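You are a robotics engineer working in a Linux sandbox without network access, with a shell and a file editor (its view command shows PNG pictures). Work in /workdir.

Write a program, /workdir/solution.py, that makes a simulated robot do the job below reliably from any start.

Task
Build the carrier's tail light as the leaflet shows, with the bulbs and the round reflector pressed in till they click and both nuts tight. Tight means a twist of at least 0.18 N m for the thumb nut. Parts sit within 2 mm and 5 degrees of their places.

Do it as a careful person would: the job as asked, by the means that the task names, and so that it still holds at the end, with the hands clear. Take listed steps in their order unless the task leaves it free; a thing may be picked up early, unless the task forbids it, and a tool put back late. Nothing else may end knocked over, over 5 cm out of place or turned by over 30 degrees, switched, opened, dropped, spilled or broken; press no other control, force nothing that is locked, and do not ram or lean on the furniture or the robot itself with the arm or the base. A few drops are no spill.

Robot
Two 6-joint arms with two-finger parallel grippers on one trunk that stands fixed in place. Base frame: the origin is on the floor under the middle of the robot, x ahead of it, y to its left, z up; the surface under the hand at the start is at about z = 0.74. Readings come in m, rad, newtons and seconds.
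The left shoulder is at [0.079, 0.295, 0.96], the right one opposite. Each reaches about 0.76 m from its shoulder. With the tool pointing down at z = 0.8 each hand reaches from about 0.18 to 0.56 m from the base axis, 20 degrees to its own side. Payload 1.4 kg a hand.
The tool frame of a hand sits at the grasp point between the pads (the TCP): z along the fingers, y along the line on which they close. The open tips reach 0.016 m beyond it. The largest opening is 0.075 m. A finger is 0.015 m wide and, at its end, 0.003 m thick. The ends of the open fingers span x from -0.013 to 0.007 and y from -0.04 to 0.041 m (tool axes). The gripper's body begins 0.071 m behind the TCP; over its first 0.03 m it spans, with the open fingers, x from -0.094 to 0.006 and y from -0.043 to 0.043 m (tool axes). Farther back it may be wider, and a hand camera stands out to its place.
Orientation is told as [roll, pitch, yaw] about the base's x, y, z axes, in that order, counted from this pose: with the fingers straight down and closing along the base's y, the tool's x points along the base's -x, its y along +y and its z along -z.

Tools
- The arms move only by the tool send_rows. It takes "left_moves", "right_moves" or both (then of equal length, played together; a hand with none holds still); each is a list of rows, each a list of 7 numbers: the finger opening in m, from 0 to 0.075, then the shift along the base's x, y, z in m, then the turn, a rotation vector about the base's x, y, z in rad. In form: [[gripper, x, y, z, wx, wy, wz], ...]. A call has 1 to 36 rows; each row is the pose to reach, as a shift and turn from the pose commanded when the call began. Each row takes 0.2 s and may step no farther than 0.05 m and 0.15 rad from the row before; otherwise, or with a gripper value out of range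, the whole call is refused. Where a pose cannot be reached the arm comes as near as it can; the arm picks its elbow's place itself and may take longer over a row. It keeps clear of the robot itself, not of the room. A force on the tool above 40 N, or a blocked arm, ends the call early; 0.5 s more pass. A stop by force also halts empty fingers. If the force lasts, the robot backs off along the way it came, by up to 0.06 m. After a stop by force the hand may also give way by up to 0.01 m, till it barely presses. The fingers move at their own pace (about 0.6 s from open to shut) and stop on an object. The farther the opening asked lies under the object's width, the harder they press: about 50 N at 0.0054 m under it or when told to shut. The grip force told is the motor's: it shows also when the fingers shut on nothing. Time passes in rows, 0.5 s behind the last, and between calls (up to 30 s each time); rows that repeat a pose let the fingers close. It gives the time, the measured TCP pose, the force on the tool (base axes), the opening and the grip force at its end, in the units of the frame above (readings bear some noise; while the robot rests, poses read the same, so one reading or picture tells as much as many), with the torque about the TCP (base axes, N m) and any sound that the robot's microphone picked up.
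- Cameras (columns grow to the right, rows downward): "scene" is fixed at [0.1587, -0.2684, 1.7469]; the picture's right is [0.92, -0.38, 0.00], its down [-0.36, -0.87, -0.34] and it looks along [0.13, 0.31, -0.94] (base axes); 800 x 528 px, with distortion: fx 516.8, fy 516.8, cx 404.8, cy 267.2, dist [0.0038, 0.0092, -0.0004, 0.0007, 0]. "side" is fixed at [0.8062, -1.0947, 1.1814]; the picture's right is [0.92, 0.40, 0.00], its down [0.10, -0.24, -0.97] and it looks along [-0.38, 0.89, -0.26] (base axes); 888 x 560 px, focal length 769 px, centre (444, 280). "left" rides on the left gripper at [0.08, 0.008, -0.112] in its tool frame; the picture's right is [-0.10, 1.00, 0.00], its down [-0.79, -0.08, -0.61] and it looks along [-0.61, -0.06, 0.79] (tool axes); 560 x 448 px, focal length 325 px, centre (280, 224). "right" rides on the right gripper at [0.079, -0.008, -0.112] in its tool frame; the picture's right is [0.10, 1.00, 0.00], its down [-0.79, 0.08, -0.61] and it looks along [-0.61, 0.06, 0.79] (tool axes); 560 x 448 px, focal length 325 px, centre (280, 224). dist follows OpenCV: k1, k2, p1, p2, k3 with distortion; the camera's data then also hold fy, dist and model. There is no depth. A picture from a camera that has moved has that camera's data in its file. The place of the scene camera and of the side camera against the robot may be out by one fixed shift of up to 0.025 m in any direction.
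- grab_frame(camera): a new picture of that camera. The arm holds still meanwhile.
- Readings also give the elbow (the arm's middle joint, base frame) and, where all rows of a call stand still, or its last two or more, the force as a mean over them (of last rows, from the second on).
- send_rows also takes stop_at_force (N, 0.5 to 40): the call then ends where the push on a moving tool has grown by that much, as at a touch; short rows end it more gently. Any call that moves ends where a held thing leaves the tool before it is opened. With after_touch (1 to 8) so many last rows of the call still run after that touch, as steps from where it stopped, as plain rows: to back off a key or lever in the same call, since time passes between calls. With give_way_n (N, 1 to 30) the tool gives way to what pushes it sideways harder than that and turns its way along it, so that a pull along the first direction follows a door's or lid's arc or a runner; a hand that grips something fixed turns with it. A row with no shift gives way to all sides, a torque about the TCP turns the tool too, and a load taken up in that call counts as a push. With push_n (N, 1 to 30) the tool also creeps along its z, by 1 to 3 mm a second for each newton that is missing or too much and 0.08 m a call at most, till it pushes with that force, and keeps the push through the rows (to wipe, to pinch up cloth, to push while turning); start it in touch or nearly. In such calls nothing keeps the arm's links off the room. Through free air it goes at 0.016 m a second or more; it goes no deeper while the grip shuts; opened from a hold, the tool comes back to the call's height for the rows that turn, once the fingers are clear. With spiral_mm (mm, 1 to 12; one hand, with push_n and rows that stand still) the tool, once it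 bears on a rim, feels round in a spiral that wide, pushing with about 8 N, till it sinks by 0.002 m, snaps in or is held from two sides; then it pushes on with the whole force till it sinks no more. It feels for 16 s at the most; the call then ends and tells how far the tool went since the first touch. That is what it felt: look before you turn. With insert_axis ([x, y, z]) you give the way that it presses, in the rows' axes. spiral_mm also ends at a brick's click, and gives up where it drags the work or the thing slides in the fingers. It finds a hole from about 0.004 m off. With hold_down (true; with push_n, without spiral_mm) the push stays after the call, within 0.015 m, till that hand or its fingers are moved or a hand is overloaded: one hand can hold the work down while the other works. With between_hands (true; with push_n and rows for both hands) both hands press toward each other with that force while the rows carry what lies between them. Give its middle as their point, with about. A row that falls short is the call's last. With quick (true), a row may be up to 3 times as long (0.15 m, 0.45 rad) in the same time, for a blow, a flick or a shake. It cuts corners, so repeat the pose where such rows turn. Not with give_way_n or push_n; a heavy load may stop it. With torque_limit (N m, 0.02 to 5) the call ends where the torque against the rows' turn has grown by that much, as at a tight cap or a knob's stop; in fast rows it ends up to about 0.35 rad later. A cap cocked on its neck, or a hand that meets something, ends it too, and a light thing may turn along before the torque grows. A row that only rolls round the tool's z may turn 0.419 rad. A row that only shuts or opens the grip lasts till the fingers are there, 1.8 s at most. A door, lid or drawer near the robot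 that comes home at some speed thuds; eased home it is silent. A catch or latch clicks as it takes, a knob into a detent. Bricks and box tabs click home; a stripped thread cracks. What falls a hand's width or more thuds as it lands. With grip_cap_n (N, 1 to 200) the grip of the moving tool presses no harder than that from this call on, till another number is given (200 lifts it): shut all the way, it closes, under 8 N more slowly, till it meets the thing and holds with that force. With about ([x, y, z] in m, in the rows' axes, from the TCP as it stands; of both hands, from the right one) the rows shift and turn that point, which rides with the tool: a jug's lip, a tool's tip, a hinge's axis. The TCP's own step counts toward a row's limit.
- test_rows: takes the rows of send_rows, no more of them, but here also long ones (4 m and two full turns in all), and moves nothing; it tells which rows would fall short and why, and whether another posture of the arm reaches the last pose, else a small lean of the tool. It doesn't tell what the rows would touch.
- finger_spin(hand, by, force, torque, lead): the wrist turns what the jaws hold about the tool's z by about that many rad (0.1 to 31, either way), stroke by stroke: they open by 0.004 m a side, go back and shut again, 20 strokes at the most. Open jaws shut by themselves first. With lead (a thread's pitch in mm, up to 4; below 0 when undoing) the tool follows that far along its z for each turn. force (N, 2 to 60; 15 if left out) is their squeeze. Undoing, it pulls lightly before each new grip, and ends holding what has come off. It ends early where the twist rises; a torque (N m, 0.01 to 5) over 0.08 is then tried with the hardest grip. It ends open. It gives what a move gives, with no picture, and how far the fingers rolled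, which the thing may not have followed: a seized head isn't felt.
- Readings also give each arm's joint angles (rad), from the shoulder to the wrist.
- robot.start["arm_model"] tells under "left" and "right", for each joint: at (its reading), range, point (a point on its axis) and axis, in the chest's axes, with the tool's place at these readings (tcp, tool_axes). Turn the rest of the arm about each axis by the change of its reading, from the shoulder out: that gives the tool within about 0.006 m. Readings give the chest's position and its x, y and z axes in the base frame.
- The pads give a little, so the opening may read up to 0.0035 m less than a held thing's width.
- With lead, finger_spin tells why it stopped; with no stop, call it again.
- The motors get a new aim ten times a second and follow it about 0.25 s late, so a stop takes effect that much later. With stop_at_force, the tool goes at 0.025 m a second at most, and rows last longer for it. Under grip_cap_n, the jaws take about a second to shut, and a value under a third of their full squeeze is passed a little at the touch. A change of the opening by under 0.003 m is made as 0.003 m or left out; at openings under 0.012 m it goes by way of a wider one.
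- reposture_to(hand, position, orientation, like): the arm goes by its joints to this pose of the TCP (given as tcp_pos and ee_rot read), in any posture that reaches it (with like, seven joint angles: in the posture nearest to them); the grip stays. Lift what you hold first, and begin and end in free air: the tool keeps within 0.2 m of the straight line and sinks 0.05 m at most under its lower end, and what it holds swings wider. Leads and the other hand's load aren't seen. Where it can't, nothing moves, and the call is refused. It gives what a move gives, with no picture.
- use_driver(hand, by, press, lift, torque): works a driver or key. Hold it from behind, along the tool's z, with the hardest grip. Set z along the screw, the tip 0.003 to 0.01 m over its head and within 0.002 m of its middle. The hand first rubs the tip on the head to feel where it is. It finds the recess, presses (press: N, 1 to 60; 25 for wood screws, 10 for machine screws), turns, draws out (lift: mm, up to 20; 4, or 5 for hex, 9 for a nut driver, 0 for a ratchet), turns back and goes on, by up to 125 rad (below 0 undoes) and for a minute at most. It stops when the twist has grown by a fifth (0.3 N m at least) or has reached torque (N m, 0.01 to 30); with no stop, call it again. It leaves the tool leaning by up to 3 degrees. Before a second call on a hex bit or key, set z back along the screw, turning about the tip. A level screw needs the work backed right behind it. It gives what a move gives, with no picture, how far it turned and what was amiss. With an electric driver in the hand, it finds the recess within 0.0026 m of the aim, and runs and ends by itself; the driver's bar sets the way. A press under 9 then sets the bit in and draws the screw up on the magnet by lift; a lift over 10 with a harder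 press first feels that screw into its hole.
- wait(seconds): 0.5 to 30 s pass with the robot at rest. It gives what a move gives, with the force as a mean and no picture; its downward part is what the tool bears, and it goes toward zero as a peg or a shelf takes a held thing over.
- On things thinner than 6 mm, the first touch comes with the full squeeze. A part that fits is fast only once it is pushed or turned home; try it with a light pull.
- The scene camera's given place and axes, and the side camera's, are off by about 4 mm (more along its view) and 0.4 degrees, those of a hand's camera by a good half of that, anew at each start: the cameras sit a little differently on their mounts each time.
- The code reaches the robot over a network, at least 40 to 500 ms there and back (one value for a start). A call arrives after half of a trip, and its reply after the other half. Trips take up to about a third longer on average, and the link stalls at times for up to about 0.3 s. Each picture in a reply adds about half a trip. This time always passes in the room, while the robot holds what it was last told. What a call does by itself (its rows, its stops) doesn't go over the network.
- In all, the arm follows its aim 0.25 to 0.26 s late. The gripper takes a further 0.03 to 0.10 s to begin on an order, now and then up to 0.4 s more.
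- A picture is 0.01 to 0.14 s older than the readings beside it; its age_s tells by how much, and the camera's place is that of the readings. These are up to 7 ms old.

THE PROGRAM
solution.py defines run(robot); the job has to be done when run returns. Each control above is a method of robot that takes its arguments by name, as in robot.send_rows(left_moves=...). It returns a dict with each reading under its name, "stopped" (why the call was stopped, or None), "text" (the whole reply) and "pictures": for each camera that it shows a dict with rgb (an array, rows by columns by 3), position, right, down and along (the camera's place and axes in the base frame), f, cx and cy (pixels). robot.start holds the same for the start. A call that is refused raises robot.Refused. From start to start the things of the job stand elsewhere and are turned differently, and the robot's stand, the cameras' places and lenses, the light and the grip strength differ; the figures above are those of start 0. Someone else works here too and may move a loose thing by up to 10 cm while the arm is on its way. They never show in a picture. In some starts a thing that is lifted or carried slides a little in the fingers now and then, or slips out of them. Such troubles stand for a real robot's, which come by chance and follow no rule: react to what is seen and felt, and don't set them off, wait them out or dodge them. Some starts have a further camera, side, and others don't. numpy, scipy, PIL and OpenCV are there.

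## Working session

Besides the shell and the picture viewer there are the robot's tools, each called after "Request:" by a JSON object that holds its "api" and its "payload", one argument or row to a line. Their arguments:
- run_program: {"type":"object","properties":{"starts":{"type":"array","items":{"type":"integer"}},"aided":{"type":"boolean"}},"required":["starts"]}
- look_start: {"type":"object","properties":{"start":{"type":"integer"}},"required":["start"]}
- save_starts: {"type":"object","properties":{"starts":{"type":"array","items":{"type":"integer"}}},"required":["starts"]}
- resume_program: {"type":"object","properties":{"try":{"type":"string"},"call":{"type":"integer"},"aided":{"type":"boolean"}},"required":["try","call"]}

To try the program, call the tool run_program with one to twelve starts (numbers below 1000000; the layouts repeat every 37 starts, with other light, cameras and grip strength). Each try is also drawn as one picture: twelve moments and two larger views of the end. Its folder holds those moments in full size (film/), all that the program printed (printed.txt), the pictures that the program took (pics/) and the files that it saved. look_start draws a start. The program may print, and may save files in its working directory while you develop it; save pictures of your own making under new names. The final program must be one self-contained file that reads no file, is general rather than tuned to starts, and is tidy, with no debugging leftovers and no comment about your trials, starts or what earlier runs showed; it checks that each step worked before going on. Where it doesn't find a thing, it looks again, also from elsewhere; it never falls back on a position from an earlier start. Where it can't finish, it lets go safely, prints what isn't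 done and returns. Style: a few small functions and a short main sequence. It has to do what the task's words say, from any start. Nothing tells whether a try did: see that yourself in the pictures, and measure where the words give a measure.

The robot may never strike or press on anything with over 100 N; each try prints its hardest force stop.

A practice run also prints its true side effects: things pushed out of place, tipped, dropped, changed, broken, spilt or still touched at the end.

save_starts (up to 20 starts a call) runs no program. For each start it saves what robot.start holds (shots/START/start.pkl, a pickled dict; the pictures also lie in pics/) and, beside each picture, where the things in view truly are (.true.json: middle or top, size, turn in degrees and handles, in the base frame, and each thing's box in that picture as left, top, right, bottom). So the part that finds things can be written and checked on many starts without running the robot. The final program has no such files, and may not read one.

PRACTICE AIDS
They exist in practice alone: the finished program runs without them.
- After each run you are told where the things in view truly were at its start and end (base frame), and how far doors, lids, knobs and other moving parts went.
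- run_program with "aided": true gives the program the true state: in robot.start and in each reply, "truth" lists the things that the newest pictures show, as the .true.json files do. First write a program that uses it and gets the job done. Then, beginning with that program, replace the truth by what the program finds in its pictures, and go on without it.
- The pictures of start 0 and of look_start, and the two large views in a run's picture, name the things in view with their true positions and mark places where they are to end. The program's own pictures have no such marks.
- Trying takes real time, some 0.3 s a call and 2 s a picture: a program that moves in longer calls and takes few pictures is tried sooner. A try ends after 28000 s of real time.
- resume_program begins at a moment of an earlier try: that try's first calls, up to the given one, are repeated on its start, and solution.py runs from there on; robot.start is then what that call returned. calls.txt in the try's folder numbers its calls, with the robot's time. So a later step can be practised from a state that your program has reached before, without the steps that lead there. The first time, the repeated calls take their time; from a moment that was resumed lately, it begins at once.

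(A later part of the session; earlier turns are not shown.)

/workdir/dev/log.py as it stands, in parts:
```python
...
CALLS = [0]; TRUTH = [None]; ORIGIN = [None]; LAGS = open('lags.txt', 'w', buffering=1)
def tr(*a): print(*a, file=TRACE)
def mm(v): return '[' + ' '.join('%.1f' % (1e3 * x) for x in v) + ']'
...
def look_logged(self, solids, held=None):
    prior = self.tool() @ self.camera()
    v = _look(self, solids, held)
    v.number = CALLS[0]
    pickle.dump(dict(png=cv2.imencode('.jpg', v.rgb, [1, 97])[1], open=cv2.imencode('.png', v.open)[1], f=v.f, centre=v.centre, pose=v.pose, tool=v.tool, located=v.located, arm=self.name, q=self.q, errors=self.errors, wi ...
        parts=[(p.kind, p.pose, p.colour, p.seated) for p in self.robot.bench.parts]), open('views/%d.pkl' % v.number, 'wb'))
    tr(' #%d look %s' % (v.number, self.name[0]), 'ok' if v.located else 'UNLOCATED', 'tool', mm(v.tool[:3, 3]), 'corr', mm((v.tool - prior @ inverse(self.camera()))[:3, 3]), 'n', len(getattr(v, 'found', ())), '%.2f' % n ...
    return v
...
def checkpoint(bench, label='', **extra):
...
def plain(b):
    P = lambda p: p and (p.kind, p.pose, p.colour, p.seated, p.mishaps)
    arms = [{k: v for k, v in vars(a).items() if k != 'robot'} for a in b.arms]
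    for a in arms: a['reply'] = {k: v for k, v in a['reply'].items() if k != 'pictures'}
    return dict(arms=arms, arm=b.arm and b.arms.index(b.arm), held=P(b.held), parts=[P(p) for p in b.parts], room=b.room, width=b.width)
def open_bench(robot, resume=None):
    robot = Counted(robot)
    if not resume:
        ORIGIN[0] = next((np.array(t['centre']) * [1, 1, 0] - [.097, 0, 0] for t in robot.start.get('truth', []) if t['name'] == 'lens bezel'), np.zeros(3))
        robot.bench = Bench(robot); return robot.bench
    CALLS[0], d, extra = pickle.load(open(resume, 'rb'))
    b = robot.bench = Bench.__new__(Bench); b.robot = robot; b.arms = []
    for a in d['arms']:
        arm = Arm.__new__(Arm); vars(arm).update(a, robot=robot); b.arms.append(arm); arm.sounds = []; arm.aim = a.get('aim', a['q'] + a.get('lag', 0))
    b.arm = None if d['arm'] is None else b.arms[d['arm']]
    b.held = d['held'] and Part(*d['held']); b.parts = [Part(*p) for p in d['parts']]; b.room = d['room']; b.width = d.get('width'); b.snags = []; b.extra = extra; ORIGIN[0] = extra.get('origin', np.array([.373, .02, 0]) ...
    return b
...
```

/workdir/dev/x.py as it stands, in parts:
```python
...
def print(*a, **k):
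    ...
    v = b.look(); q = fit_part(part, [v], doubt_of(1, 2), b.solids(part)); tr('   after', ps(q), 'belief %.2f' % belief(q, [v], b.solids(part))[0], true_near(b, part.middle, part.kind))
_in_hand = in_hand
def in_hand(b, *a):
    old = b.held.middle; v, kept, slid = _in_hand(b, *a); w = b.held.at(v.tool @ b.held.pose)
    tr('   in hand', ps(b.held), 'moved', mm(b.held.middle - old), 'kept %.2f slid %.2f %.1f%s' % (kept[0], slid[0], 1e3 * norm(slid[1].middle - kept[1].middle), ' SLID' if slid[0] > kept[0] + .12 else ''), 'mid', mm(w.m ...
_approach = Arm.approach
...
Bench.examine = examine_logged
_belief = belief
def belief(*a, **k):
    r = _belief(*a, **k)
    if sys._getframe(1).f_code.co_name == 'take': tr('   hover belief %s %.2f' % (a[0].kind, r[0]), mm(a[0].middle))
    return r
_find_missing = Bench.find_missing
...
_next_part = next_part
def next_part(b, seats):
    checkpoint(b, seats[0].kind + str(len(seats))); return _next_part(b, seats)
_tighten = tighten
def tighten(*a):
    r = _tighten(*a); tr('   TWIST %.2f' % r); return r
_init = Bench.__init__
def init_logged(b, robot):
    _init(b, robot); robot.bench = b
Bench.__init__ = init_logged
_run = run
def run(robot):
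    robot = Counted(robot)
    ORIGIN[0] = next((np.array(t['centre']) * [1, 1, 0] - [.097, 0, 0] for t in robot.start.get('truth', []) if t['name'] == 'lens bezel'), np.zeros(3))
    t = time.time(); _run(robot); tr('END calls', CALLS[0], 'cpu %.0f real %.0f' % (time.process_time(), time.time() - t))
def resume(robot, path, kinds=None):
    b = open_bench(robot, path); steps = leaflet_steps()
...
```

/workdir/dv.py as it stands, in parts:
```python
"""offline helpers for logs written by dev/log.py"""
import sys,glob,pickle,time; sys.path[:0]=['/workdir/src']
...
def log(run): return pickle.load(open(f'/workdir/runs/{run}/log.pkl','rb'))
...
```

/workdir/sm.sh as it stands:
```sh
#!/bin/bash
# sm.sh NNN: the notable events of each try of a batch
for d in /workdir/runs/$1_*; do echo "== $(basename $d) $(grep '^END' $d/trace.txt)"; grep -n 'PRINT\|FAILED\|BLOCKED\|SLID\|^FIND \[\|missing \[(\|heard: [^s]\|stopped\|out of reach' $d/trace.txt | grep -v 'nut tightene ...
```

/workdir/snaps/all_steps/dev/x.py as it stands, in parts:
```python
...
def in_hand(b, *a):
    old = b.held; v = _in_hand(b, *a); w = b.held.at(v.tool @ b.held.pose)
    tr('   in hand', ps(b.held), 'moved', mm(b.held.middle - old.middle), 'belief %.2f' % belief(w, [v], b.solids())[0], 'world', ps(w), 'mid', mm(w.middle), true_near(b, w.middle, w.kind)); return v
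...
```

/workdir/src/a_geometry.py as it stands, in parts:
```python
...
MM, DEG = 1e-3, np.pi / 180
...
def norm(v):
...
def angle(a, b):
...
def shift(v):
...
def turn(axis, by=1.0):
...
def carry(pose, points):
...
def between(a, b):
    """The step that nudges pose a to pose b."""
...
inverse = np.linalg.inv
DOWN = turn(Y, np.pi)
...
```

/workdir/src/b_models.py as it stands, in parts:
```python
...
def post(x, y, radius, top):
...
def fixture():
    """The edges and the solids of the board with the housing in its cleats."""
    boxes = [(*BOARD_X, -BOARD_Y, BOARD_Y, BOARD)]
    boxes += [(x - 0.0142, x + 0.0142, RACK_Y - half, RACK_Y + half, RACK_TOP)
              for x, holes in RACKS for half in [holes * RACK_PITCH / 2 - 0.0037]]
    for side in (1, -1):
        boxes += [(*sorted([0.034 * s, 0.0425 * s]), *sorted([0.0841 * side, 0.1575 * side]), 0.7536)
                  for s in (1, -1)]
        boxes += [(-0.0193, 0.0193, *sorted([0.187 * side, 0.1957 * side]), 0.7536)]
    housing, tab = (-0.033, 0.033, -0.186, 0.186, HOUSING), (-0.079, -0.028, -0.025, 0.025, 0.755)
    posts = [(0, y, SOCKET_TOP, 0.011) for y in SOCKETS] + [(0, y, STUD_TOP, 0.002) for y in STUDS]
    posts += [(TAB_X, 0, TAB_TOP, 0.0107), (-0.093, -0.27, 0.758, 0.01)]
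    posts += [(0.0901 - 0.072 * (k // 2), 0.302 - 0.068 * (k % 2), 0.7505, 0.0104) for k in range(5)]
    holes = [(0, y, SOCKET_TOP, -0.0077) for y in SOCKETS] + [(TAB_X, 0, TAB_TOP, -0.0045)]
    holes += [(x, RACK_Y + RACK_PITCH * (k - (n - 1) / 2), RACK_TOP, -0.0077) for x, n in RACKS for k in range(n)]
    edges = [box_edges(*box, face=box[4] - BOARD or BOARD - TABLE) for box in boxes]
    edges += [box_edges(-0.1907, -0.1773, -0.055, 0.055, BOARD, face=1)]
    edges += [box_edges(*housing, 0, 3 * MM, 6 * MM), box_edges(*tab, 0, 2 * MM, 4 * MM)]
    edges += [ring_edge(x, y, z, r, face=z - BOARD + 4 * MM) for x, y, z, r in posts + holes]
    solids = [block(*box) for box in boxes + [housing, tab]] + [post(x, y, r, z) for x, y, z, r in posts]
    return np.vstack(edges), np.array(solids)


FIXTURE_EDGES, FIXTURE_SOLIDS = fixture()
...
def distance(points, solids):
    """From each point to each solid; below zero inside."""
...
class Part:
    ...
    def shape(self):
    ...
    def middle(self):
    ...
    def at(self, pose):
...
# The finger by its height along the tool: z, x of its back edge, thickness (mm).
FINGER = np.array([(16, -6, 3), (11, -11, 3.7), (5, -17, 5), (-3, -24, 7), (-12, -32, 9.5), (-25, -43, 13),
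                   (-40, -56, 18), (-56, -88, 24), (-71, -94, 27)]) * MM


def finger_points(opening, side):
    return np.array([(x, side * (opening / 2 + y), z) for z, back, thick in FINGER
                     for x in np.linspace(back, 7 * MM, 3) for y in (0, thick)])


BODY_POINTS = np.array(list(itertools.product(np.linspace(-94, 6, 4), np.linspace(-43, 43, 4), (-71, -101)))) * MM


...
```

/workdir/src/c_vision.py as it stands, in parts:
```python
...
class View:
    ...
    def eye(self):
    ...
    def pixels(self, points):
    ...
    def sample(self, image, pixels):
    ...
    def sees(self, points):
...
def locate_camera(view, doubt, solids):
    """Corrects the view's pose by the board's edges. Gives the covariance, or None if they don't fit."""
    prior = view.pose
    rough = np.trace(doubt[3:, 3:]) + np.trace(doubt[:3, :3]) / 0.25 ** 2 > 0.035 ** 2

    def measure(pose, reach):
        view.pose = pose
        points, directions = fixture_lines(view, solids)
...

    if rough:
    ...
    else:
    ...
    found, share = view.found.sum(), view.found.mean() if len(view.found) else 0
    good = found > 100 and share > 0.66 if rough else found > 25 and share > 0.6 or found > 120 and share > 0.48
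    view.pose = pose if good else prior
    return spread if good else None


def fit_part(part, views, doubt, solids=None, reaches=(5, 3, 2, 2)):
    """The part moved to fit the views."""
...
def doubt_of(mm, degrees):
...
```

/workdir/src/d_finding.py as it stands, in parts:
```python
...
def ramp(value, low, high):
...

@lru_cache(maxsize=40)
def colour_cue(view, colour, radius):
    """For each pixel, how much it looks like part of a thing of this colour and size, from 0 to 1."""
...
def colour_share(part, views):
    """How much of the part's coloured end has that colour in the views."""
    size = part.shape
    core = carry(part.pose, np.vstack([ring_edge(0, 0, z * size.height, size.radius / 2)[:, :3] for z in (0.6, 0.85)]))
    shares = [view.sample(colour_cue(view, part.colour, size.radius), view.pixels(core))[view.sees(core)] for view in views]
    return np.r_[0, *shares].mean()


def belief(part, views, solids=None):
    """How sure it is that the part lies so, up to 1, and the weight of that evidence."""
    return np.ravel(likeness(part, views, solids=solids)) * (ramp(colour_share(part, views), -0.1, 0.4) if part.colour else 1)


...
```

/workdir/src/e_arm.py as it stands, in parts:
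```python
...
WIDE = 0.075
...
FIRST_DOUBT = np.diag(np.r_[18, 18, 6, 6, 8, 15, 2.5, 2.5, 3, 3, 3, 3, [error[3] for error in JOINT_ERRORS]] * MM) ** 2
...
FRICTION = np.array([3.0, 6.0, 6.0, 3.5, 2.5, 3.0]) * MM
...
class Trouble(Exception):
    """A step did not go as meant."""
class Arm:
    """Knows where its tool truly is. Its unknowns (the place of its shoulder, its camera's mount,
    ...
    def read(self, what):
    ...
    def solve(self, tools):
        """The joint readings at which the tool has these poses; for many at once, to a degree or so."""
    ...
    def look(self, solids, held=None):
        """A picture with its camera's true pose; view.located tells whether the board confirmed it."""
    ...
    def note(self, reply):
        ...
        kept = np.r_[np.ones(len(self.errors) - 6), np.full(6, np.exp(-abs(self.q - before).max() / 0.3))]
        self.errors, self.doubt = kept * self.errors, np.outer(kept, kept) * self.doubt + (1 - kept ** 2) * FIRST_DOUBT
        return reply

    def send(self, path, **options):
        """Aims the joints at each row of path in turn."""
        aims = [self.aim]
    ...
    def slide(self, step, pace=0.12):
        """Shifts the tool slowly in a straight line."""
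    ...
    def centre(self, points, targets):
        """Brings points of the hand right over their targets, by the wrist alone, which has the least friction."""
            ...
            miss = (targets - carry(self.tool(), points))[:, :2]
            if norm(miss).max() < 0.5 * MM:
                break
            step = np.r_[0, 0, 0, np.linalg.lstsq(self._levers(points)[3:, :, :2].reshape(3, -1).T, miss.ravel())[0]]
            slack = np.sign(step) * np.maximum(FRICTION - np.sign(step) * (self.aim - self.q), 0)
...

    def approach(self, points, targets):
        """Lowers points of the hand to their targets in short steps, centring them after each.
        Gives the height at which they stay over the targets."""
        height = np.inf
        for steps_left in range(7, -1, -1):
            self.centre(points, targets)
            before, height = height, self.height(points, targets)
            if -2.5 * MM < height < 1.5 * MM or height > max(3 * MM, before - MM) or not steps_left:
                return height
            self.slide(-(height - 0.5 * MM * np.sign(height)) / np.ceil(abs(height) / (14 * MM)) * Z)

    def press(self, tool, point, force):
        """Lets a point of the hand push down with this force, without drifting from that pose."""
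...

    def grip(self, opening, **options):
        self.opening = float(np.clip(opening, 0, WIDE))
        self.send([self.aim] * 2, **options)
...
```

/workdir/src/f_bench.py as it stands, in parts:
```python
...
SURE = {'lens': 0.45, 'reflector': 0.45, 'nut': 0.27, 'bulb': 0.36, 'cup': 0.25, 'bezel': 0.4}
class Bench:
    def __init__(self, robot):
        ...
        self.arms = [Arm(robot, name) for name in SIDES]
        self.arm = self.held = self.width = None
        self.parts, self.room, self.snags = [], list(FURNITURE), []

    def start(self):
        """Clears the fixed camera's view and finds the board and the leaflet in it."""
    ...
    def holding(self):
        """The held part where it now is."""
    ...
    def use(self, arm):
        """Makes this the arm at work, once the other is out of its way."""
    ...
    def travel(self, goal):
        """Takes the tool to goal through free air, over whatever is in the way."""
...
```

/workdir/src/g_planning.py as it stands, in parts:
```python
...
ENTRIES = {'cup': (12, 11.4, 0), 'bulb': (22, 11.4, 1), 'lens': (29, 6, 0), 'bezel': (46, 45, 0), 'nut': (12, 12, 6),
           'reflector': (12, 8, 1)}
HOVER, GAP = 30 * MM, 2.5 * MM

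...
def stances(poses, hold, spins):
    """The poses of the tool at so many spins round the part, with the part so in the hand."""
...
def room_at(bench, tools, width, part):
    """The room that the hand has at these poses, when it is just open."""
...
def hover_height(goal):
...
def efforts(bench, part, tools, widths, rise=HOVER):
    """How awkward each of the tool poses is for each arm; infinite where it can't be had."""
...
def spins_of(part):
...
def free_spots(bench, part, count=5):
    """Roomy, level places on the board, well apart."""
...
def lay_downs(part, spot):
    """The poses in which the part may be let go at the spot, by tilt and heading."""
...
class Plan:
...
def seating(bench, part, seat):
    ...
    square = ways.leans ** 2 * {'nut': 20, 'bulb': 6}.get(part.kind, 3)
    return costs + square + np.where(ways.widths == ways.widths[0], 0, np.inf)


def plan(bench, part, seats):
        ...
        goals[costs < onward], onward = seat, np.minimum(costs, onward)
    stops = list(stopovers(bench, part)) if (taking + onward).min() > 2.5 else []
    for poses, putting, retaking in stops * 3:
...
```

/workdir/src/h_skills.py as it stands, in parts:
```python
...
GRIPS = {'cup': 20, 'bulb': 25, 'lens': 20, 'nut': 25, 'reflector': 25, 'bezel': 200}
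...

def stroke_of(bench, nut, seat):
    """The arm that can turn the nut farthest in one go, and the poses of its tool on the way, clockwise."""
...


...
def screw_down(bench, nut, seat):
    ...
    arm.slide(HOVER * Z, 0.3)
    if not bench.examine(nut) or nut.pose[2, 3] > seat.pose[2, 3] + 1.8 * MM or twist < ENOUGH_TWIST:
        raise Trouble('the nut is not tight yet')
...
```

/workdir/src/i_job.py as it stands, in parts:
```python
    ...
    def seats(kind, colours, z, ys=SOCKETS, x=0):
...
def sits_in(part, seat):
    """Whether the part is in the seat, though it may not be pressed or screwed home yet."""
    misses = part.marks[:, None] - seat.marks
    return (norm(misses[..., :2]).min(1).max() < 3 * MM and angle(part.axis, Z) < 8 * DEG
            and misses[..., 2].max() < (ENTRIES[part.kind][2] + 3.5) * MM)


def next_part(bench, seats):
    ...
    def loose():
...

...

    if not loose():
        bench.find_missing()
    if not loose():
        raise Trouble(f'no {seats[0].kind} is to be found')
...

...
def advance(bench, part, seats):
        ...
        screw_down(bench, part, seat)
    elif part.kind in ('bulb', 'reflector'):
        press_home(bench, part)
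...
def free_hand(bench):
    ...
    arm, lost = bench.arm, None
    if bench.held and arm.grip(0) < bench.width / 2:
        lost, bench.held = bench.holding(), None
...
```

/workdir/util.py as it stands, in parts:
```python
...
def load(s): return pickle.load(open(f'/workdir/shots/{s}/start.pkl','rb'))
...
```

```bash
cd /workdir; cat > tmp/u4.py <<'E'
from dv import *
np.set_printoptions(precision=0)
for d in sorted(glob.glob('runs/026*')):
  last={}
  for f in sorted(glob.glob(d+'/views/*.pkl'),key=lambda f:int(os.path.basename(f)[:-4])):
    D=pickle.load(open(f,'rb')); last[D['arm']]=D['errors']
    if d[-1]=='5' and D['arm']=='left' and int(os.path.basename(f)[:-4])<70: 
        tool0=D['prior']@inverse(D['pose'])@D['tool']; print(os.path.basename(f),D['located'],D['q'].round(2).tolist(),between(tool0,D['tool'])*1e3,D['errors'][:17]*1e3)
  for a,e in last.items(): print(d[-1],a,e[:6]*1e3,e[6:12]*1e3,e[12:17]*1e3,(e[17:27]*1e3).round(1).tolist())
E
./py tmp/u4.py
```

```text
2 left [-14.  16.  -2.  -2. -15.  -5.] [-3.  1.  1. -5.  1. -0.] [ -4.  -4. -18.  11.  20.] [0.9, 1.2, 6.4, 0.6, 2.4, 2.6, -0.7, -2.0, -1.6, -0.5]
2 right [-11.  16.   0.  -4. -13.  -7.] [ 1. -2.  2. -2.  1.  0.] [  0.   6. -14.  30.  54.] [1.0, 1.9, 5.6, 0.6, 2.8, 2.6, -0.7, -2.0, -2.1, -0.9]
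3 left [-20.   9.  -1.   0. -20.  11.] [-5. -1.  4. -8. -3.  0.] [ -5.   3.  14. -38.  20.] [0.8, 1.2, 7.5, 0.7, 1.9, 2.6, -1.2, -3.1, -1.9, -0.8]
3 right [-23.   7.  -2.   1. -24.  10.] [-2.  0.  3.  3.  4.  0.] [ -7.  -2.  20. -39. -39.] [1.2, 0.9, 6.5, 0.6, 1.5, 2.3, -3.2, -2.3, -2.1, -0.4]
4 left [ -9. -14.  -0.  -1. -18.   1.] [ 1. -1.  0.  1.  1.  0.] [-5. -0. 24. -7. -5.] [0.8, 0.9, 8.8, 0.6, 2.7, 3.5, -1.7, -2.5, -1.4, -0.6]
4 right [ -3. -18.  -1.  -1. -24. -13.] [ 1. -0. -1.  3. -0.  0.] [-7.  7. 12. 47.  3.] [1.0, 1.4, 6.6, 0.6, 2.4, 3.1, -0.2, -2.0, -1.6, -0.3]
5.pkl True [-0.54, 1.04, 1.07, -0.05, -0.26, 1.31] [ 29.  17.  -7.  52. 112.  35.] [  46.    5.   -6.    2.  -11.    8.   -1.   -1.    1.   -1.    0.   -0.    1.    2. -102.  -10.   27.]
7.pkl True [-0.94, 1.25, 1.32, 0.01, -0.21, 0.89] [ 0.  1. -1.  3. -1.  5.] [  48.    7.   -7.    3.  -16.    5.   -1.   -1.    1.   -1.    0.   -0.    1.    2. -104.  -14.   32.]
9.pkl True [-0.32, 1.71, 1.83, -0.04, -0.08, 0.27] [ 1. -0. -1. -2. -1.  4.] [  48.    8.   -9.    1.  -18.    1.   -2.   -1.    1.   -2.   -1.   -0.    1.    2. -106.  -16.   37.]
11.pkl True [-0.15, 1.28, 1.37, -0.07, -0.03, 0.1] [ 1.  1.  0.  6.  2. -0.] [  48.    8.   -7.    3.  -14.   -1.   -2.   -1.    1.   -1.    1.   -0.    2.    2. -103.  -13.   39.]
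13.pkl True [0.03, 1.04, 1.03, -0.06, -0.21, 0.95] [-0. -0. -2.  1.  5. -0.] [  48.    7.   -7.   -1.  -12.   -1.   -2.   -0.    1.   -1.   -1.   -0.    1.    2. -103.  -10.   40.]
15.pkl True [0.21, 0.96, 1.04, 0.21, -0.51, 1.6] [ 1.  1.  1. -2. -2. -0.] [  48.    8.   -8.   -1.  -13.   -1.   -2.   -1.    1.   -2.   -0.   -0.    1.    2. -103.  -12.   40.]
17.pkl True [-0.2, 0.75, 0.67, 0.17, -0.51, 1.77] [-2. -1. -0. -0.  1. -3.] [  48.    8.   -8.    0.  -14.   -3.   -3.   -0.    1.   -2.   -0.   -0.    0.    2. -103.  -13.   41.]
19.pkl True [-0.47, 0.86, 0.74, -0.05, -0.26, 1.48] [ 1.  1. -0. -1. -0.  3.] [  47.    8.   -8.   -0.  -14.   -2.   -3.   -0.    1.   -2.    0.   -0.   -0.    2. -102.  -12.   41.]
21.pkl True [-0.64, 1.09, 1.09, -0.01, -0.24, 1.12] [ 1.  0.  0. -1. -1.  2.] [  47.    7.   -8.   -1.  -14.   -2.   -3.   -0.    1.   -2.    1.   -0.    0.    2. -102.  -12.   41.]
55.pkl True [-0.2, 0.73, 1.22, 0.07, 0.03, -0.09] [-3.  1.  1. -1.  1. -3.] [ 47.   7.  -4.  -0. -14.   1.  -3.  -1.   4.  -2.   0.  -0.  -0.   4. -99. -12.  38.]
57.pkl True [-0.2, 0.83, 1.36, 0.19, 0.01, 0.89] [-0.  1.  0.  1.  0.  1.] [ 47.   7.  -3.   1. -13.   1.  -4.  -1.   5.  -2.   0.  -0.  -0.   4. -99. -13.  38.]
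59.pkl True [-0.19, 1.1, 1.74, 0.74, 0.0, -0.02] [-1.  1.  0.  2.  0.  2.] [ 47.   7.  -3.   1. -13.   2.  -3.  -1.   4.  -3.   1.  -0.  -0.   6. -96. -12.  37.]
67.pkl True [-0.2, 1.11, 1.73, 0.73, 0.0, -0.02] [ 0.  0. -0.  3. -1.  0.] [ 47.   7.  -3.   1. -13.   2.  -3.  -1.   4.  -3.   1.  -0.   1.   6. -96. -12.  37.]
69.pkl True [-0.75, 0.82, 1.16, 0.46, 0.0, 0.01] [-0.  1.  1. -1. -2. -1.] [ 47.   7.  -4.   1. -13.   2.  -3.  -1.   3.  -3.  -0.   0.   0.   6. -96. -12.  37.]
5 left [ 47.   8.  -4.  -1. -17.   2.] [-2. -1.  4. -4. -1.  0.] [ -4.   5. -97. -13.  38.] [0.9, 1.9, 5.2, 0.6, 2.4, 2.4, -1.1, -2.1, -1.9, -1.1]
5 right [ 10.   7.  -0.   0. -16.   0.] [ 0. -1.  1.  1. -2.  0.] [ -1.  -1.  53. -13.   1.] [1.3, 1.3, 7.0, 0.6, 2.6, 2.5, -1.0, -2.0, -1.4, -0.6]
```

```bash
cd /workdir; cat > tmp/u5.py <<'E'
from dv import *
np.set_printoptions(precision=1)
class U(pickle.Unpickler):
    def persistent_load(s,p): return None
for d in sorted(glob.glob('runs/026*')):
    f=sorted(glob.glob(d+'/ck/*.pkl'),key=lambda f:int(os.path.basename(f)[:-4]))[3]
    n,b,ex=U(open(f,'rb')).load()
    for a in b['arms']:
        print(d[-1],a['name'],'base+err - true',(a['base'][:3,3]+a['errors'][:3]+ex['origin'])*1e3,'yaw',np.arctan2(a['base'][1,0],a['base'][0,0])*1e3+a['errors'][5]*1e3, a['reply'].get('chest position'), 'joint diff',(np.array(a['reply'][a['name']+'_joint angles'])).round(3).tolist(),a['q'].round(3).tolist())
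E
./py tmp/u5.py; ./py - <<'E'
from dv import *
for s in (0,5):
    S=pickle.load(open(f'shots/{s}/start.pkl','rb'))
    for k in ('left','right'):
        m=S['arm_model'][k]; print(s,k,[ (j['point']) for j in m['joints']][:7] if 'joints' in m else m)
E
```

```text
2 left base+err - true [ 4.9  1.2 -2.3] yaw -6.429950109691923 [0.0002, 0.0001, 0.96] joint diff [0.276, 0.853, 0.0, 1.234, 1.004, 1.541, 0.096] [-0.275, 0.717, 0.995, 0.328, -0.03, 0.097]
2 right base+err - true [ 6.7  1.1 -1.8] yaw -7.616146091906932 [0.0002, 0.0001, 0.96] joint diff [-0.668, 0.127, 0.0, 1.642, 1.37, 1.574, -0.169] [-0.67, 1.443, 1.403, -0.039, -0.003, 0.171]
3 left base+err - true [-1.   3.2 -0.3] yaw 12.133123353563152 [0.0001, 0.0001, 0.96] joint diff [0.206, 1.012, 0.0, 1.016, 1.325, 1.204, 0.19] [-0.207, 0.561, 0.778, 0.007, -0.366, 0.192]
3 right base+err - true [-4.3  2.2 -1. ] yaw 10.006644476586104 [0.0001, 0.0001, 0.96] joint diff [-0.677, 0.127, 0.0, 1.658, 1.363, 1.569, -0.183] [-0.677, 1.442, 1.417, -0.033, 0.003, 0.183]
4 left base+err - true [-4.5  0.4 -0.6] yaw 1.0332819041860437 [-0.0, 0.0, 0.9599] joint diff [0.511, 0.649, 0.0, 1.613, 0.922, 1.583, -0.021] [-0.511, 0.92, 1.372, 0.409, 0.013, -0.02]
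4 right base+err - true [-0.2 -1.6  0.2] yaw -15.998321235174833 [-0.0, 0.0, 0.9599] joint diff [-0.672, 0.12, 0.0, 1.655, 1.36, 1.569, -0.175] [-0.673, 1.45, 1.415, -0.028, 0.001, 0.175]
5 left base+err - true [25.2  2.6 -4.7] yaw 2.2038358630266934 [-0.0, -0.0001, 0.96] joint diff [0.808, 0.923, 0.0, 1.091, 1.021, 1.562, 0.408] [-0.807, 0.647, 0.85, 0.308, -0.01, 0.407]
5 right base+err - true [-12.3   2.3  -0.2] yaw 0.015746115581428376 [-0.0, -0.0001, 0.96] joint diff [-0.668, 0.129, 0.0, 1.649, 1.37, 1.574, -0.175] [-0.668, 1.442, 1.412, -0.037, -0.003, 0.174]
0 left {'at': [0.26634, 0.21537, 0.0, 1.63747, 1.28945, 1.56224, 0.26756], 'range': [[-2.58309, 3.01942], [-1.53589, 2.05949], [0.0, 0.0], [0.03491, 3.05433], [-1.53589, 1.53589], [0.03491, 3.10669], [-2.05949, 2.05949]], 'point': [[0.06, 0.3, -0.0409], [0.0793, 0.2947, 0.0], [0.0793, 0.2947, 0.0], [0.1337, 0.2799, 0.2579], [0.3768, 0.2135, 0.2473], [0.4149, 0.2031, 0.1733], [0.3767, 0.2133, 0.138]], 'axis': [[0.0, 0.0, -1.0], [0.2633, 0.9647, 0.0], [0.0, 0.0, 0.0], [0.2633, 0.9647, 0.0], [0.2633, 0.9647, 0.0], [0.9647, -0.2633, -0.0008], [0.003, 0.008, 1.0]], 'slides': [False, False, False, False, False, False, False], 'tcp': [0.3323, 0.2122, 0.0072], 'tool_axes': [[-1.0, -0.0011, 0.003], [-0.0011, 1.0, -0.008], [-0.003, -0.008, -1.0]]}
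0 right {'at': [-0.37961, 0.09966, 0.0, 1.78634, 1.26013, 1.58476, -0.38013], 'range': [[-2.58309, 3.01942], [-1.53589, 2.05949], [0.0, 0.0], [0.03491, 3.05433], [-1.53589, 1.53589], [0.03491, 3.10669], [-2.05949, 2.05949]], 'point': [[0.06, -0.3, -0.0409], [0.0786, -0.3074, 0.0], [0.0786, -0.3074, 0.0], [0.103, -0.3171, 0.2627], [0.3366, -0.4103, 0.2437], [0.373, -0.4249, 0.1696], [0.3359, -0.4106, 0.1345]], 'axis': [[0.0, 0.0, 1.0], [0.3706, 0.9288, 0.0], [0.0, 0.0, 0.0], [0.3706, 0.9288, 0.0], [0.3706, 0.9288, 0.0], [-0.9288, 0.3705, 0.0047], [-0.0095, -0.0112, -0.9999]], 'slides': [False, False, False, False, False, False, False], 'tcp': [0.2907, -0.4121, 0.0039], 'tool_axes': [[-1.0, -0.0005, 0.0095], [-0.0006, 0.9999, -0.0112], [-0.0095, -0.0112, -0.9999]]}
5 left {'at': [0.56496, 0.31329, 0.0, 1.505, 1.30603, 1.56818, 0.562], 'range': [[-2.58309, 3.01942], [-1.53589, 2.05949], [0.0, 0.0], [0.03491, 3.05433], [-1.53589, 1.53589], [0.03491, 3.10669], [-2.05949, 2.05949]], 'point': [[0.06, 0.3, -0.0409], [0.0769, 0.2893, 0.0], [0.0769, 0.2893, 0.0], [0.1456, 0.2457, 0.2511], [0.3586, 0.1107, 0.2493], [0.3931, 0.0889, 0.176], [0.3602, 0.1096, 0.14]], 'axis': [[0.0, 0.0, -1.0], [0.5354, 0.8446, 0.0], [0.0, 0.0, 0.0], [0.5354, 0.8446, 0.0], [0.5354, 0.8446, 0.0], [0.8445, -0.5353, 0.0172], [-0.0132, 0.0114, 0.9998]], 'slides': [False, False, False, False, False, False, False], 'tcp': [0.3179, 0.1082, 0.0084], 'tool_axes': [[-0.9999, 0.0029, -0.0132], [0.0031, 0.9999, -0.0114], [0.0132, -0.0114, -0.9998]]}
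5 right {'at': [0.49079, 0.18692, 0.0, 1.67325, 1.30079, 1.568, 0.4873], 'range': [[-2.58309, 3.01942], [-1.53589, 2.05949], [0.0, 0.0], [0.03491, 3.05433], [-1.53589, 1.53589], [0.03491, 3.10669], [-2.05949, 2.05949]], 'point': [[0.06, -0.3, -0.0409], [0.0776, -0.2906, 0.0], [0.0776, -0.2906, 0.0], [0.1209, -0.2674, 0.2594], [0.3431, -0.1487, 0.247], [0.3767, -0.1308, 0.1723], [0.3412, -0.1496, 0.1378]], 'axis': [[0.0, 0.0, 1.0], [-0.4713, 0.882, 0.0], [0.0, 0.0, 0.0], [-0.4713, 0.882, 0.0], [-0.4713, 0.882, 0.0], [-0.8818, -0.4712, 0.0193], [-0.0183, -0.0066, -0.9998]], 'slides': [False, False, False, False, False, False, False], 'tcp': [0.2948, -0.1507, 0.0076], 'tool_axes': [[-0.9998, -0.0034, 0.0183], [-0.0035, 1.0, -0.0066], [-0.0183, -0.0066, -0.9998]]}
```

```bash
cd /workdir; cat runs/0[12]*/trace.txt | grep -o 'heard[^|]*' | sed 's/[0-9.]\+/N/g' | sort | uniq -c
```

```text
     15 heard: snap
```

```bash
cd /workdir; python3 - <<'E'
def sub(p,*pairs):
    s=open(p).read()
    for a,b in pairs:
        assert s.count(a)==1,(p,a,s.count(a)); s=s.replace(a,b)
    open(p,'w').write(s)
sub('src/b_models.py',
("""[post(x, y, r, z) for x, y, z, r in posts]""","""[post(x, y, max(r, 5 * MM), z) for x, y, z, r in posts]"""),
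("""FINGER = np.array([(16, -6, 3), (11, -11, 3.7), (5, -17, 5), (-3, -24, 7), (-12, -32, 9.5), (-25, -43, 13),
                   (-40, -56, 18), (-56, -88, 24), (-71, -94, 27)]) * MM


def finger_points(opening, side):
    return np.array([(x, side * (opening / 2 + y), z) for z, back, thick in FINGER
                     for x in np.linspace(back, 7 * MM, 3) for y in (0, thick)])


BODY_POINTS = np.array(list(itertools.product(np.linspace(-94, 6, 4), np.linspace(-43, 43, 4), (-71, -101)))) * MM
""","""FINGER = np.array([(16, -6, 3), (11, -11, 3.7), (5, -17, 5), (-3, -24, 7), (-10, -30, 9), (-17, -36, 11), (-25, -43, 13),
                   (-33, -50, 15.5), (-40, -56, 18), (-45, -66, 20), (-50, -77, 22), (-56, -88, 24), (-71, -94, 27)]) * MM
BODY_POINTS = np.array(list(itertools.product(np.linspace(-94, 6, 4), np.linspace(-43, 43, 5), (-71, -101)))) * MM


def finger_points(opening, side):
    return np.array([(x, side * (opening / 2 + share * thick), z) for z, back, thick in FINGER
                     for x, share in ((back, 0), (back, 0.5), (back, 1), (back / 2, 1), (7 * MM, 0), (7 * MM, 1))])
"""))
sub('src/c_vision.py',
("""    good = found > 100 and share > 0.66 if rough else found > 25 and share > 0.6 or found > 120 and share > 0.48
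""","""    good = any(found > least and share > part for least, part in (((35, 0.8), (100, 0.66)) if rough else ((25, 0.6), (120, 0.48))))
"""))
sub('src/d_finding.py',
('''def belief(part, views, solids=None):
    """How sure it is that the part lies so, up to 1, and the weight of that evidence."""
    return np.ravel(likeness(part, views, solids=solids)) * (ramp(colour_share(part, views), -0.1, 0.4) if part.colour else 1)
''','''def sunk(part):
    """Whether the part would be inside the board or something fixed on it."""
    low = part.middle[2] < 0.772 and part.kind not in ('bezel', 'reflector')
    return low and distance(part.middle, FIXTURE_SOLIDS).min() < 5.5 * MM


def belief(part, views, solids=None):
    """How sure it is that the part lies so, up to 1, and the weight of that evidence."""
    colour = ramp(colour_share(part, views), -0.1, 0.4) if part.colour else 1
    return np.ravel(likeness(part, views, solids=solids)) * colour * (not sunk(part))
'''),
("""    shares = [view.sample(colour_cue(view, part.colour, size.radius), view.pixels(core))[view.sees(core)] for view in views]
    return np.r_[0, *shares].mean()
""","""    shares = [view.sample(colour_cue(view, part.colour, size.radius), view.pixels(core))[view.sees(core)] for view in views]
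    return np.concatenate([[0], *shares]).mean()
"""),
("@lru_cache(maxsize=40)","@lru_cache(maxsize=20)"))
sub('src/e_arm.py',
("""        self.errors, self.doubt = kept * self.errors, np.outer(kept, kept) * self.doubt + (1 - kept ** 2) * FIRST_DOUBT
""","""        self.errors, self.doubt = kept * self.errors, np.outer(kept, kept) * self.doubt + (1 - kept ** 2) * FIRST_DOUBT
        stretch = np.diff(ramp(np.array([before[2], self.q[2]]), 0.95, 0.3))
        outward = 5 * MM * stretch * np.array([np.cos(self.q[0]), np.sin(self.q[0])])
        self.doubt[:2, :2] += np.outer(outward, outward)  # the readings of a stretched arm are less true
"""),
("""            if norm(miss).max() < 0.5 * MM:
                break
""","""            if norm(miss).max() < 0.5 * MM + 0.03 * max(self.height(points, targets) - 6 * MM, 0):
                break
"""),
("""        height = np.inf
        for steps_left in range(7, -1, -1):
            self.centre(points, targets)
            before, height = height, self.height(points, targets)
            if -2.5 * MM < height < 1.5 * MM or height > max(3 * MM, before - MM) or not steps_left:
                return height
            self.slide(-(height - 0.5 * MM * np.sign(height)) / np.ceil(abs(height) / (14 * MM)) * Z)
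""","""        stalls = 0
        for steps_left in range(10, -1, -1):
            self.centre(points, targets)
            height = self.height(points, targets)
            if height < 1.5 * MM or stalls > 1 or not steps_left:
                return height
            self.slide(-(height - 0.5 * MM) / np.ceil(height / (12 * MM)) * Z)
            stalls += self.height(points, targets) > height - MM
"""),
("""    def grip(self, opening, **options):
""","""    def relax(self):
        \"\"\"Stops pushing on what the hand touches.\"\"\"
        self.send([self.q + np.clip(self.aim - self.q, -FRICTION / 2, FRICTION / 2)])

    def grip(self, opening, **options):
"""))
sub('src/f_bench.py',("self.arm = self.held = self.width = None","self.arm = self.held = self.grasp = None"))
sub('src/g_planning.py',
("""    return costs + square + np.where(""","""    return costs + square + 2 * seat.mishaps + np.where("""),
("if (taking + onward).min() > 2.5 else []","if (taking + onward).min() > 2.5 or not seats else []") if 0 else ("HOVER, GAP = 30 * MM, 2.5 * MM","HOVER, GAP = 30 * MM, 2.5 * MM"))
s=open('src/h_skills.py').read()
a=s.index("GRIPS = "); b=s.index("def stroke_of")
s=s[:a]+'''GRIPS = {'cup': 45, 'bulb': 40, 'lens': 25, 'nut': 40, 'reflector': 40, 'bezel': 200}
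PADS, TIPS = 12 * MM * Z, 16 * MM * Z
NUT_OPENING, ENOUGH_TWIST = 32.5 * MM, 0.28


def opening_at(bench, tool, width, part=None):
    return min(width + 2 * GAP + np.clip(room_at(bench, tool[None], width, part)[0], -1.5 * MM, 9 * MM), WIDE)


def in_hand(bench, mm, degrees):
    """Looks where the held part sits between the fingers, in whose plane it may have shifted and turned."""
    view = bench.look()
    axes = np.kron(np.eye(2), view.tool[:3, :3])
    doubt = axes @ doubt_of(np.array([mm, 0.5, mm]), np.array([0.6, degrees, 1])) @ axes.T
    seen = fit_part(bench.held.at(view.tool @ bench.held.pose), [view], doubt, bench.solids())
    bench.held.pose = inverse(view.tool) @ seen.pose
    return view


def take(bench, part, way):
    arm = way.arm
    bench.use(arm)
    arm.opening = opening = opening_at(bench, way.tool, way.width, part)
    bench.travel(shift(HOVER * Z) @ way.tool)
    view, solids = bench.look(), bench.solids(part)
    seen = fit_part(part, [view], doubt_of(np.array([1.5, 1.5, 0.3]), 0.7), solids)
    if likeness(seen, [view], solids=solids)[0] < 0.4 * SURE[part.kind]:
        raise Trouble(f'the {part.kind} is not where it was')
    if arm.approach(PADS, carry(way.tool, PADS) + seen.middle - part.middle) > 4 * MM:
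        raise Trouble(f'the fingers met something over the {part.kind}')
    if abs(arm.grip(0, grip_cap_n=GRIPS[part.kind]) - way.width + MM) > 4 * MM:
        arm.grip(opening)
        raise Trouble(f'the fingers missed the {part.kind}')
    bench.parts.remove(part)
    bench.held, bench.grasp = seen.at(inverse(arm.tool()) @ seen.pose), way
    bench.held.pose[1, 3] -= carry(bench.held.pose @ inverse(part.pose) @ way.tool, PADS)[0, 1]
    arm.slide(HOVER * Z, 0.3)
    in_hand(bench, 1, 2)


def carrying(bench, poses, rise):
    """The poses of the tool that put the held part in each of these poses, and how awkward they are."""
    arm, tools = bench.arm, stances(poses, bench.held.pose, spins_of(bench.held))
    costs = efforts(bench, bench.held, tools, np.full(len(poses), bench.grasp.width), rise)[bench.arms.index(arm)]
    if not np.isfinite(costs).any():
        raise Trouble(f'the {bench.held.kind} sits wrong in the hand')
    return tools, costs + 0.1 * abs(arm.solve(tools) - arm.q).max(-1)


def hover(bench, goal):
    """Carries the held part to just over the goal, set as it is to lie there. Gives the places for its marks."""
    for _ in range(3):
        tools, costs = carrying(bench, goal.pose[None], hover_height(goal))
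        bench.travel(shift(hover_height(goal) * Z) @ tools[0, costs.argmin()])
        in_hand(bench, 1, 2)
        if angle(bench.holding().axis, goal.axis) < 2.5 * DEG:
            break
    return goal.marks[norm(goal.marks - bench.holding().marks[0]).argsort()]


def let_go(bench):
    bench.arm.relax()
    bench.parts.append(bench.holding())
    bench.held = None
    bench.arm.grip(opening_at(bench, bench.arm.tool(), bench.grasp.width, bench.parts[-1]))
    bench.arm.slide(HOVER * Z, 0.3)


def touch_down(bench, places):
    """Lowers the held part straight on until it rests; gives how far over its place that is."""
    arm, marks = bench.arm, bench.held.marks
    height = arm.height(marks, places)
    for _ in range(12):
        arm.slide(-np.clip(height + 3 * MM, 2 * MM, 10 * MM) * Z)
        before, height = height, arm.height(marks, places)
        if not 1.5 * MM < height < before - MM:
            break
    return height


def set_down(bench, goal):
    places = hover(bench, goal)
    bench.arm.approach(bench.held.marks, places + 4 * MM * Z)
    if touch_down(bench, places) > 10 * MM and bench.held.mishaps < 3:
        raise Trouble(f'the {goal.kind} met something on its way down')
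    let_go(bench)


def put_aside(bench):
    """Sets the held part down wherever that goes best, or else back where it was taken from."""
    poses = np.reshape([lay_downs(bench.held, spot)[:, ::2] for spot in free_spots(bench, bench.held)], (-1, 4, 4))
    try:
        costs = carrying(bench, poses, HOVER)[1].min(1) + 1 - poses[:, 2, 2]
        set_down(bench, bench.held.at(poses[costs.argmin()]))
    except Trouble:
        if bench.held:
            bench.travel(shift(HOVER * Z) @ bench.grasp.tool)
            touch_down(bench, carry(bench.grasp.tool, bench.held.marks))
            let_go(bench)


def insert(bench, seat):
    """Lowers the held part into its seat, aiming a little aside if it catches on the rim."""
    arm, places, (_, mouth, rest) = bench.arm, hover(bench, seat), np.outer(ENTRIES[seat.kind], MM * Z)
    for aside in (0 * X, X, Y, -X, -Y):
        if arm.approach(bench.held.marks, places + mouth + 4 * MM * Z) > 8 * MM:
            break
        in_hand(bench, 0.3, 0.5)
        for _ in range(3):
            arm.centre(bench.held.marks, places + mouth + 1.2 * MM * aside)
            arm.slide(-5 * MM * Z)
            if arm.height(bench.held.marks, places + mouth) < -3.5 * MM:
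                if touch_down(bench, places + rest) < 5 * MM:
                    return let_go(bench)
                break
        arm.slide((7 * MM - arm.height(bench.held.marks, places + mouth)) * Z)
    seat.mishaps += 1
    raise Trouble(f'the {seat.kind} does not go into its seat')


# ------------------------------------------------------------------ making a seated part fast

def clicked(bench):
    """Whether one more click has been heard than the parts made fast so far account for."""
    clicks = sum('snap' in sound for arm in bench.arms for sound in arm.sounds)
    return clicks > sum(part.seated and part.kind in ('bulb', 'reflector') for part in bench.parts)


def press_home(bench, part):
    """Presses on the part with the shut fingertips until it clicks."""
    top, leans = carry(part.pose, part.shape.height * Z), np.arange(-20, 21, 5) * DEG
    tools = stances(shift(top[0]), shift(TIPS) @ DOWN @ turn(Y, leans), 36)
    costs = efforts(bench, part, tools, 0 * leans) + 6 * leans[:, None] ** 2
    side, *best = np.unravel_index(costs.argmin(), costs.shape)
    arm, tool = bench.arms[side], tools[tuple(best)]
    bench.use(arm)
    arm.opening = 0.0
    bench.travel(shift(15 * MM * Z) @ tool)
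    bench.look()
    arm.approach(TIPS, top + 4 * MM * Z)
    tool = shift((top - carry(arm.tool(), TIPS))[0]) @ arm.tool()
    for force in (4, 10, 16, 22, 28, 34):
        arm.press(tool, TIPS, force)
        if clicked(bench) or arm.height(TIPS, top) < -9 * MM:
            break
    empty = arm.height(TIPS, top) < -9 * MM
    arm.press(tool, TIPS, 0)
    arm.slide(HOVER * Z, 0.3)
    if not clicked(bench):
        if empty:
            bench.parts.remove(part)
        raise Trouble(f'the {part.kind} did not click')


'''+s[b:]
s=s.replace("nut.pose[2, 3] > seat.pose[2, 3] + 1.8 * MM","nut.pose[2, 3] > seat.pose[2, 3] + 3 * MM")
open('src/h_skills.py','w').write(s)
sub('src/i_job.py',
('''    misses = part.marks[:, None] - seat.marks
    return (norm(misses[..., :2]).min(1).max() < 3 * MM and angle(part.axis, Z) < 8 * DEG
''','''    misses = part.marks[:, None] - seat.marks + part.shape.height * (part.axis - Z)
    return (norm(misses[..., :2]).min(1).max() < (1.7 if part.kind == 'cup' else 3) * MM and angle(part.axis, Z) < 8 * DEG
'''),
("""    if not loose():
        raise Trouble(f'no {seats[0].kind} is to be found')
""","""    if not loose():
        bench.parts.append(replace(max(seats, key=lambda seat: seat.mishaps), seated=False))
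"""),
("""    elif part.kind in ('bulb', 'reflector'):""","""    elif part.kind in ('bulb', 'reflector') and not clicked(bench):"""),
("arm.grip(0) < bench.width / 2","arm.grip(0) < bench.grasp.width / 2"))
sub('dev/log.py',("room=b.room, width=b.width)","room=b.room, grasp=b.grasp and (b.grasp.width, b.grasp.tool))"),
("b.width = d.get('width');","b.grasp = d.get('grasp') and Plan(0, b.arm, None, *d['grasp'], None);"),
("arm.sounds = []; ",""),
("np.mean(getattr(v, 'found', 0))","np.sum(getattr(v, 'found', 0)) / max(1, len(getattr(v, 'found', ())))"))
sub('dev/x.py',
("v, kept, slid = _in_hand(b, *a); w = b.held.at(v.tool @ b.held.pose)","v = _in_hand(b, *a); w = b.held.at(v.tool @ b.held.pose)"),
("""'kept %.2f slid %.2f %.1f%s' % (kept[0], slid[0], 1e3 * norm(slid[1].middle - kept[1].middle), ' SLID' if slid[0] > kept[0] + .12 else '')""","""'belief %.2f' % likeness(w, [v], solids=b.solids())[0][0], off_truth(w)"""),
("_in_hand = in_hand\n","""def off_truth(w):
    d = min([norm(np.array(t['centre']) - ORIGIN[0] - w.middle) for t in TRUTH[0] or [] if t['name'].endswith(w.kind)] or [0])
    return 'OFF %.1f' % (1e3 * d) if d > 2.7 * MM else ''
_in_hand = in_hand
"""),
("""_belief = belief
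def belief(*a, **k):
    r = _belief(*a, **k)
    if sys._getframe(1).f_code.co_name == 'take': tr('   hover belief %s %.2f' % (a[0].kind, r[0]), mm(a[0].middle))
""","""_likeness = likeness
def likeness(*a, **k):
    r = _likeness(*a, **k)
    if sys._getframe(1).f_code.co_name == 'take': tr('   hover belief %s %.2f' % (a[0].kind, r[0][0]), mm(a[0].middle))
"""),
("""    checkpoint(b, seats[0].kind + str(len(seats))); return _next_part(b, seats)
""","""    checkpoint(b, seats[0].kind + str(len(seats)))
    if time.time() - T0 > LIMIT: raise TimeUp
    return _next_part(b, seats)
class TimeUp(Exception): pass
T0, LIMIT = time.time(), 3300
_insert = insert
def insert(b, seat):
    n = CALLS[0]; _insert(b, seat); tr('   inserted', seat.kind, 'calls', CALLS[0] - n)
_slide = Arm.slide
def slide_logged(self, step, *a):
    _slide(self, step, *a); f = sys._getframe(1)
    if f.f_code.co_name == 'insert': l = f.f_locals; tr('   step', mm(step[2:]), 'to mouth', *map(mm, l['bench'].holding().marks - l['places'] - l['mouth']))
Arm.slide = slide_logged
"""),
("""    t = time.time(); _run(robot); tr('END calls', CALLS[0], 'cpu %.0f real %.0f' % (time.process_time(), time.time() - t))
""","""    try: _run(robot)
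    except TimeUp: print('time up')
    import resource; tr('END calls', CALLS[0], 'cpu %.0f real %.0f' % (time.process_time(), time.time() - T0), 'MB', resource.getrusage(0).ru_maxrss // 1024)
"""))
E
sed -i 's/SLID/OFF /' sm.sh; grep -n 'bench.width\|\.sounds' src/*.py; ./py build.py dev/log.py dev/x.py; ./py -c "import solution"; cat tmp/r1.py
```

```text
src/e_arm.py:34:        self.way, self.sounds = np.zeros(6), []
src/e_arm.py:115:        self.sounds += [line for line in reply['text'].splitlines() if 'heard' in line]
src/h_skills.py:130:    clicks = sum('snap' in sound for arm in bench.arms for sound in arm.sounds)
from dv import *
class Fake:
    def __init__(s,n): s.start=load(n%37)
def fake_bench(s):
    L=log(RUNS[s]); b=Bench(Fake(s)); P=[Part(*p) for p in pickle.load(open(f'tmp/parts{s}.pkl','rb'))]; base=L['base']
    for a in b.arms:
        a.base=base; e=[v['errors'] for v in L['views'] if v['arm']==a.name][-1]; a.errors[:len(e)]=e
    b.room+=[P[1].solid(),[*base[:2, 3], 0.175, 0.42, np.arctan2(*base[1::-1, 0]), 0, 0.875, 0]]; T=true_parts(s)
    b.parts=[p for p in P if p.kind in('bezel','nut','reflector') or p.kind!='leaflet' and min(norm(t['at']-p.middle) for t in T if t['kind']==p.kind)<.005]
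    return b
def lean(h): return np.arctan2(h[0,2],-h[2,2])/DEG
if sys.argv[0].endswith('r1.py'):
  for s in map(int,sys.argv[1:]):
    b=fake_bench(s); o=''; t=time.time()
    for p in b.parts:
        if p.kind=='bezel': p.colour=''
    for seats in leaflet_steps():
      o+=' |'+seats[0].kind[:3]
      for _ in range(25):
        if not [p for p in b.parts if not p.seated and seats_for(p,seats)]: break
        p=next_part(b,seats); pl=plan(b,p,seats_for(p,seats))
        o+=' %d:%s%s(%.1f)'%(angle(p.axis,Z)/DEG,pl.arm.name[0],'E' if pl.width!=holds(p.kind).widths[0] else round(lean(pl.hold)),pl.cost)+('' if pl.goal.seated else '>%d'%round(angle(pl.goal.axis,Z)/DEG))
        if not np.isfinite(pl.cost): o+='!!%s'%(p.middle*1e3).round(); b.parts.remove(p); continue
        p.pose=pl.goal.pose
        if pl.goal.seated:
            p.seated=True; seats.remove(pl.goal)
            if p.kind=='nut': a,T=stroke_of(b,p,pl.goal); o+='[%s%d]'%(a.name[0],len(T))
        elif p.axis[2]>.95: p.pose=resting(p.kind,p.middle*[1,1,0]+BOARD*Z,0,0).pose
    print(s,'%.0fs'%(time.time()-t),o,flush=True)
```

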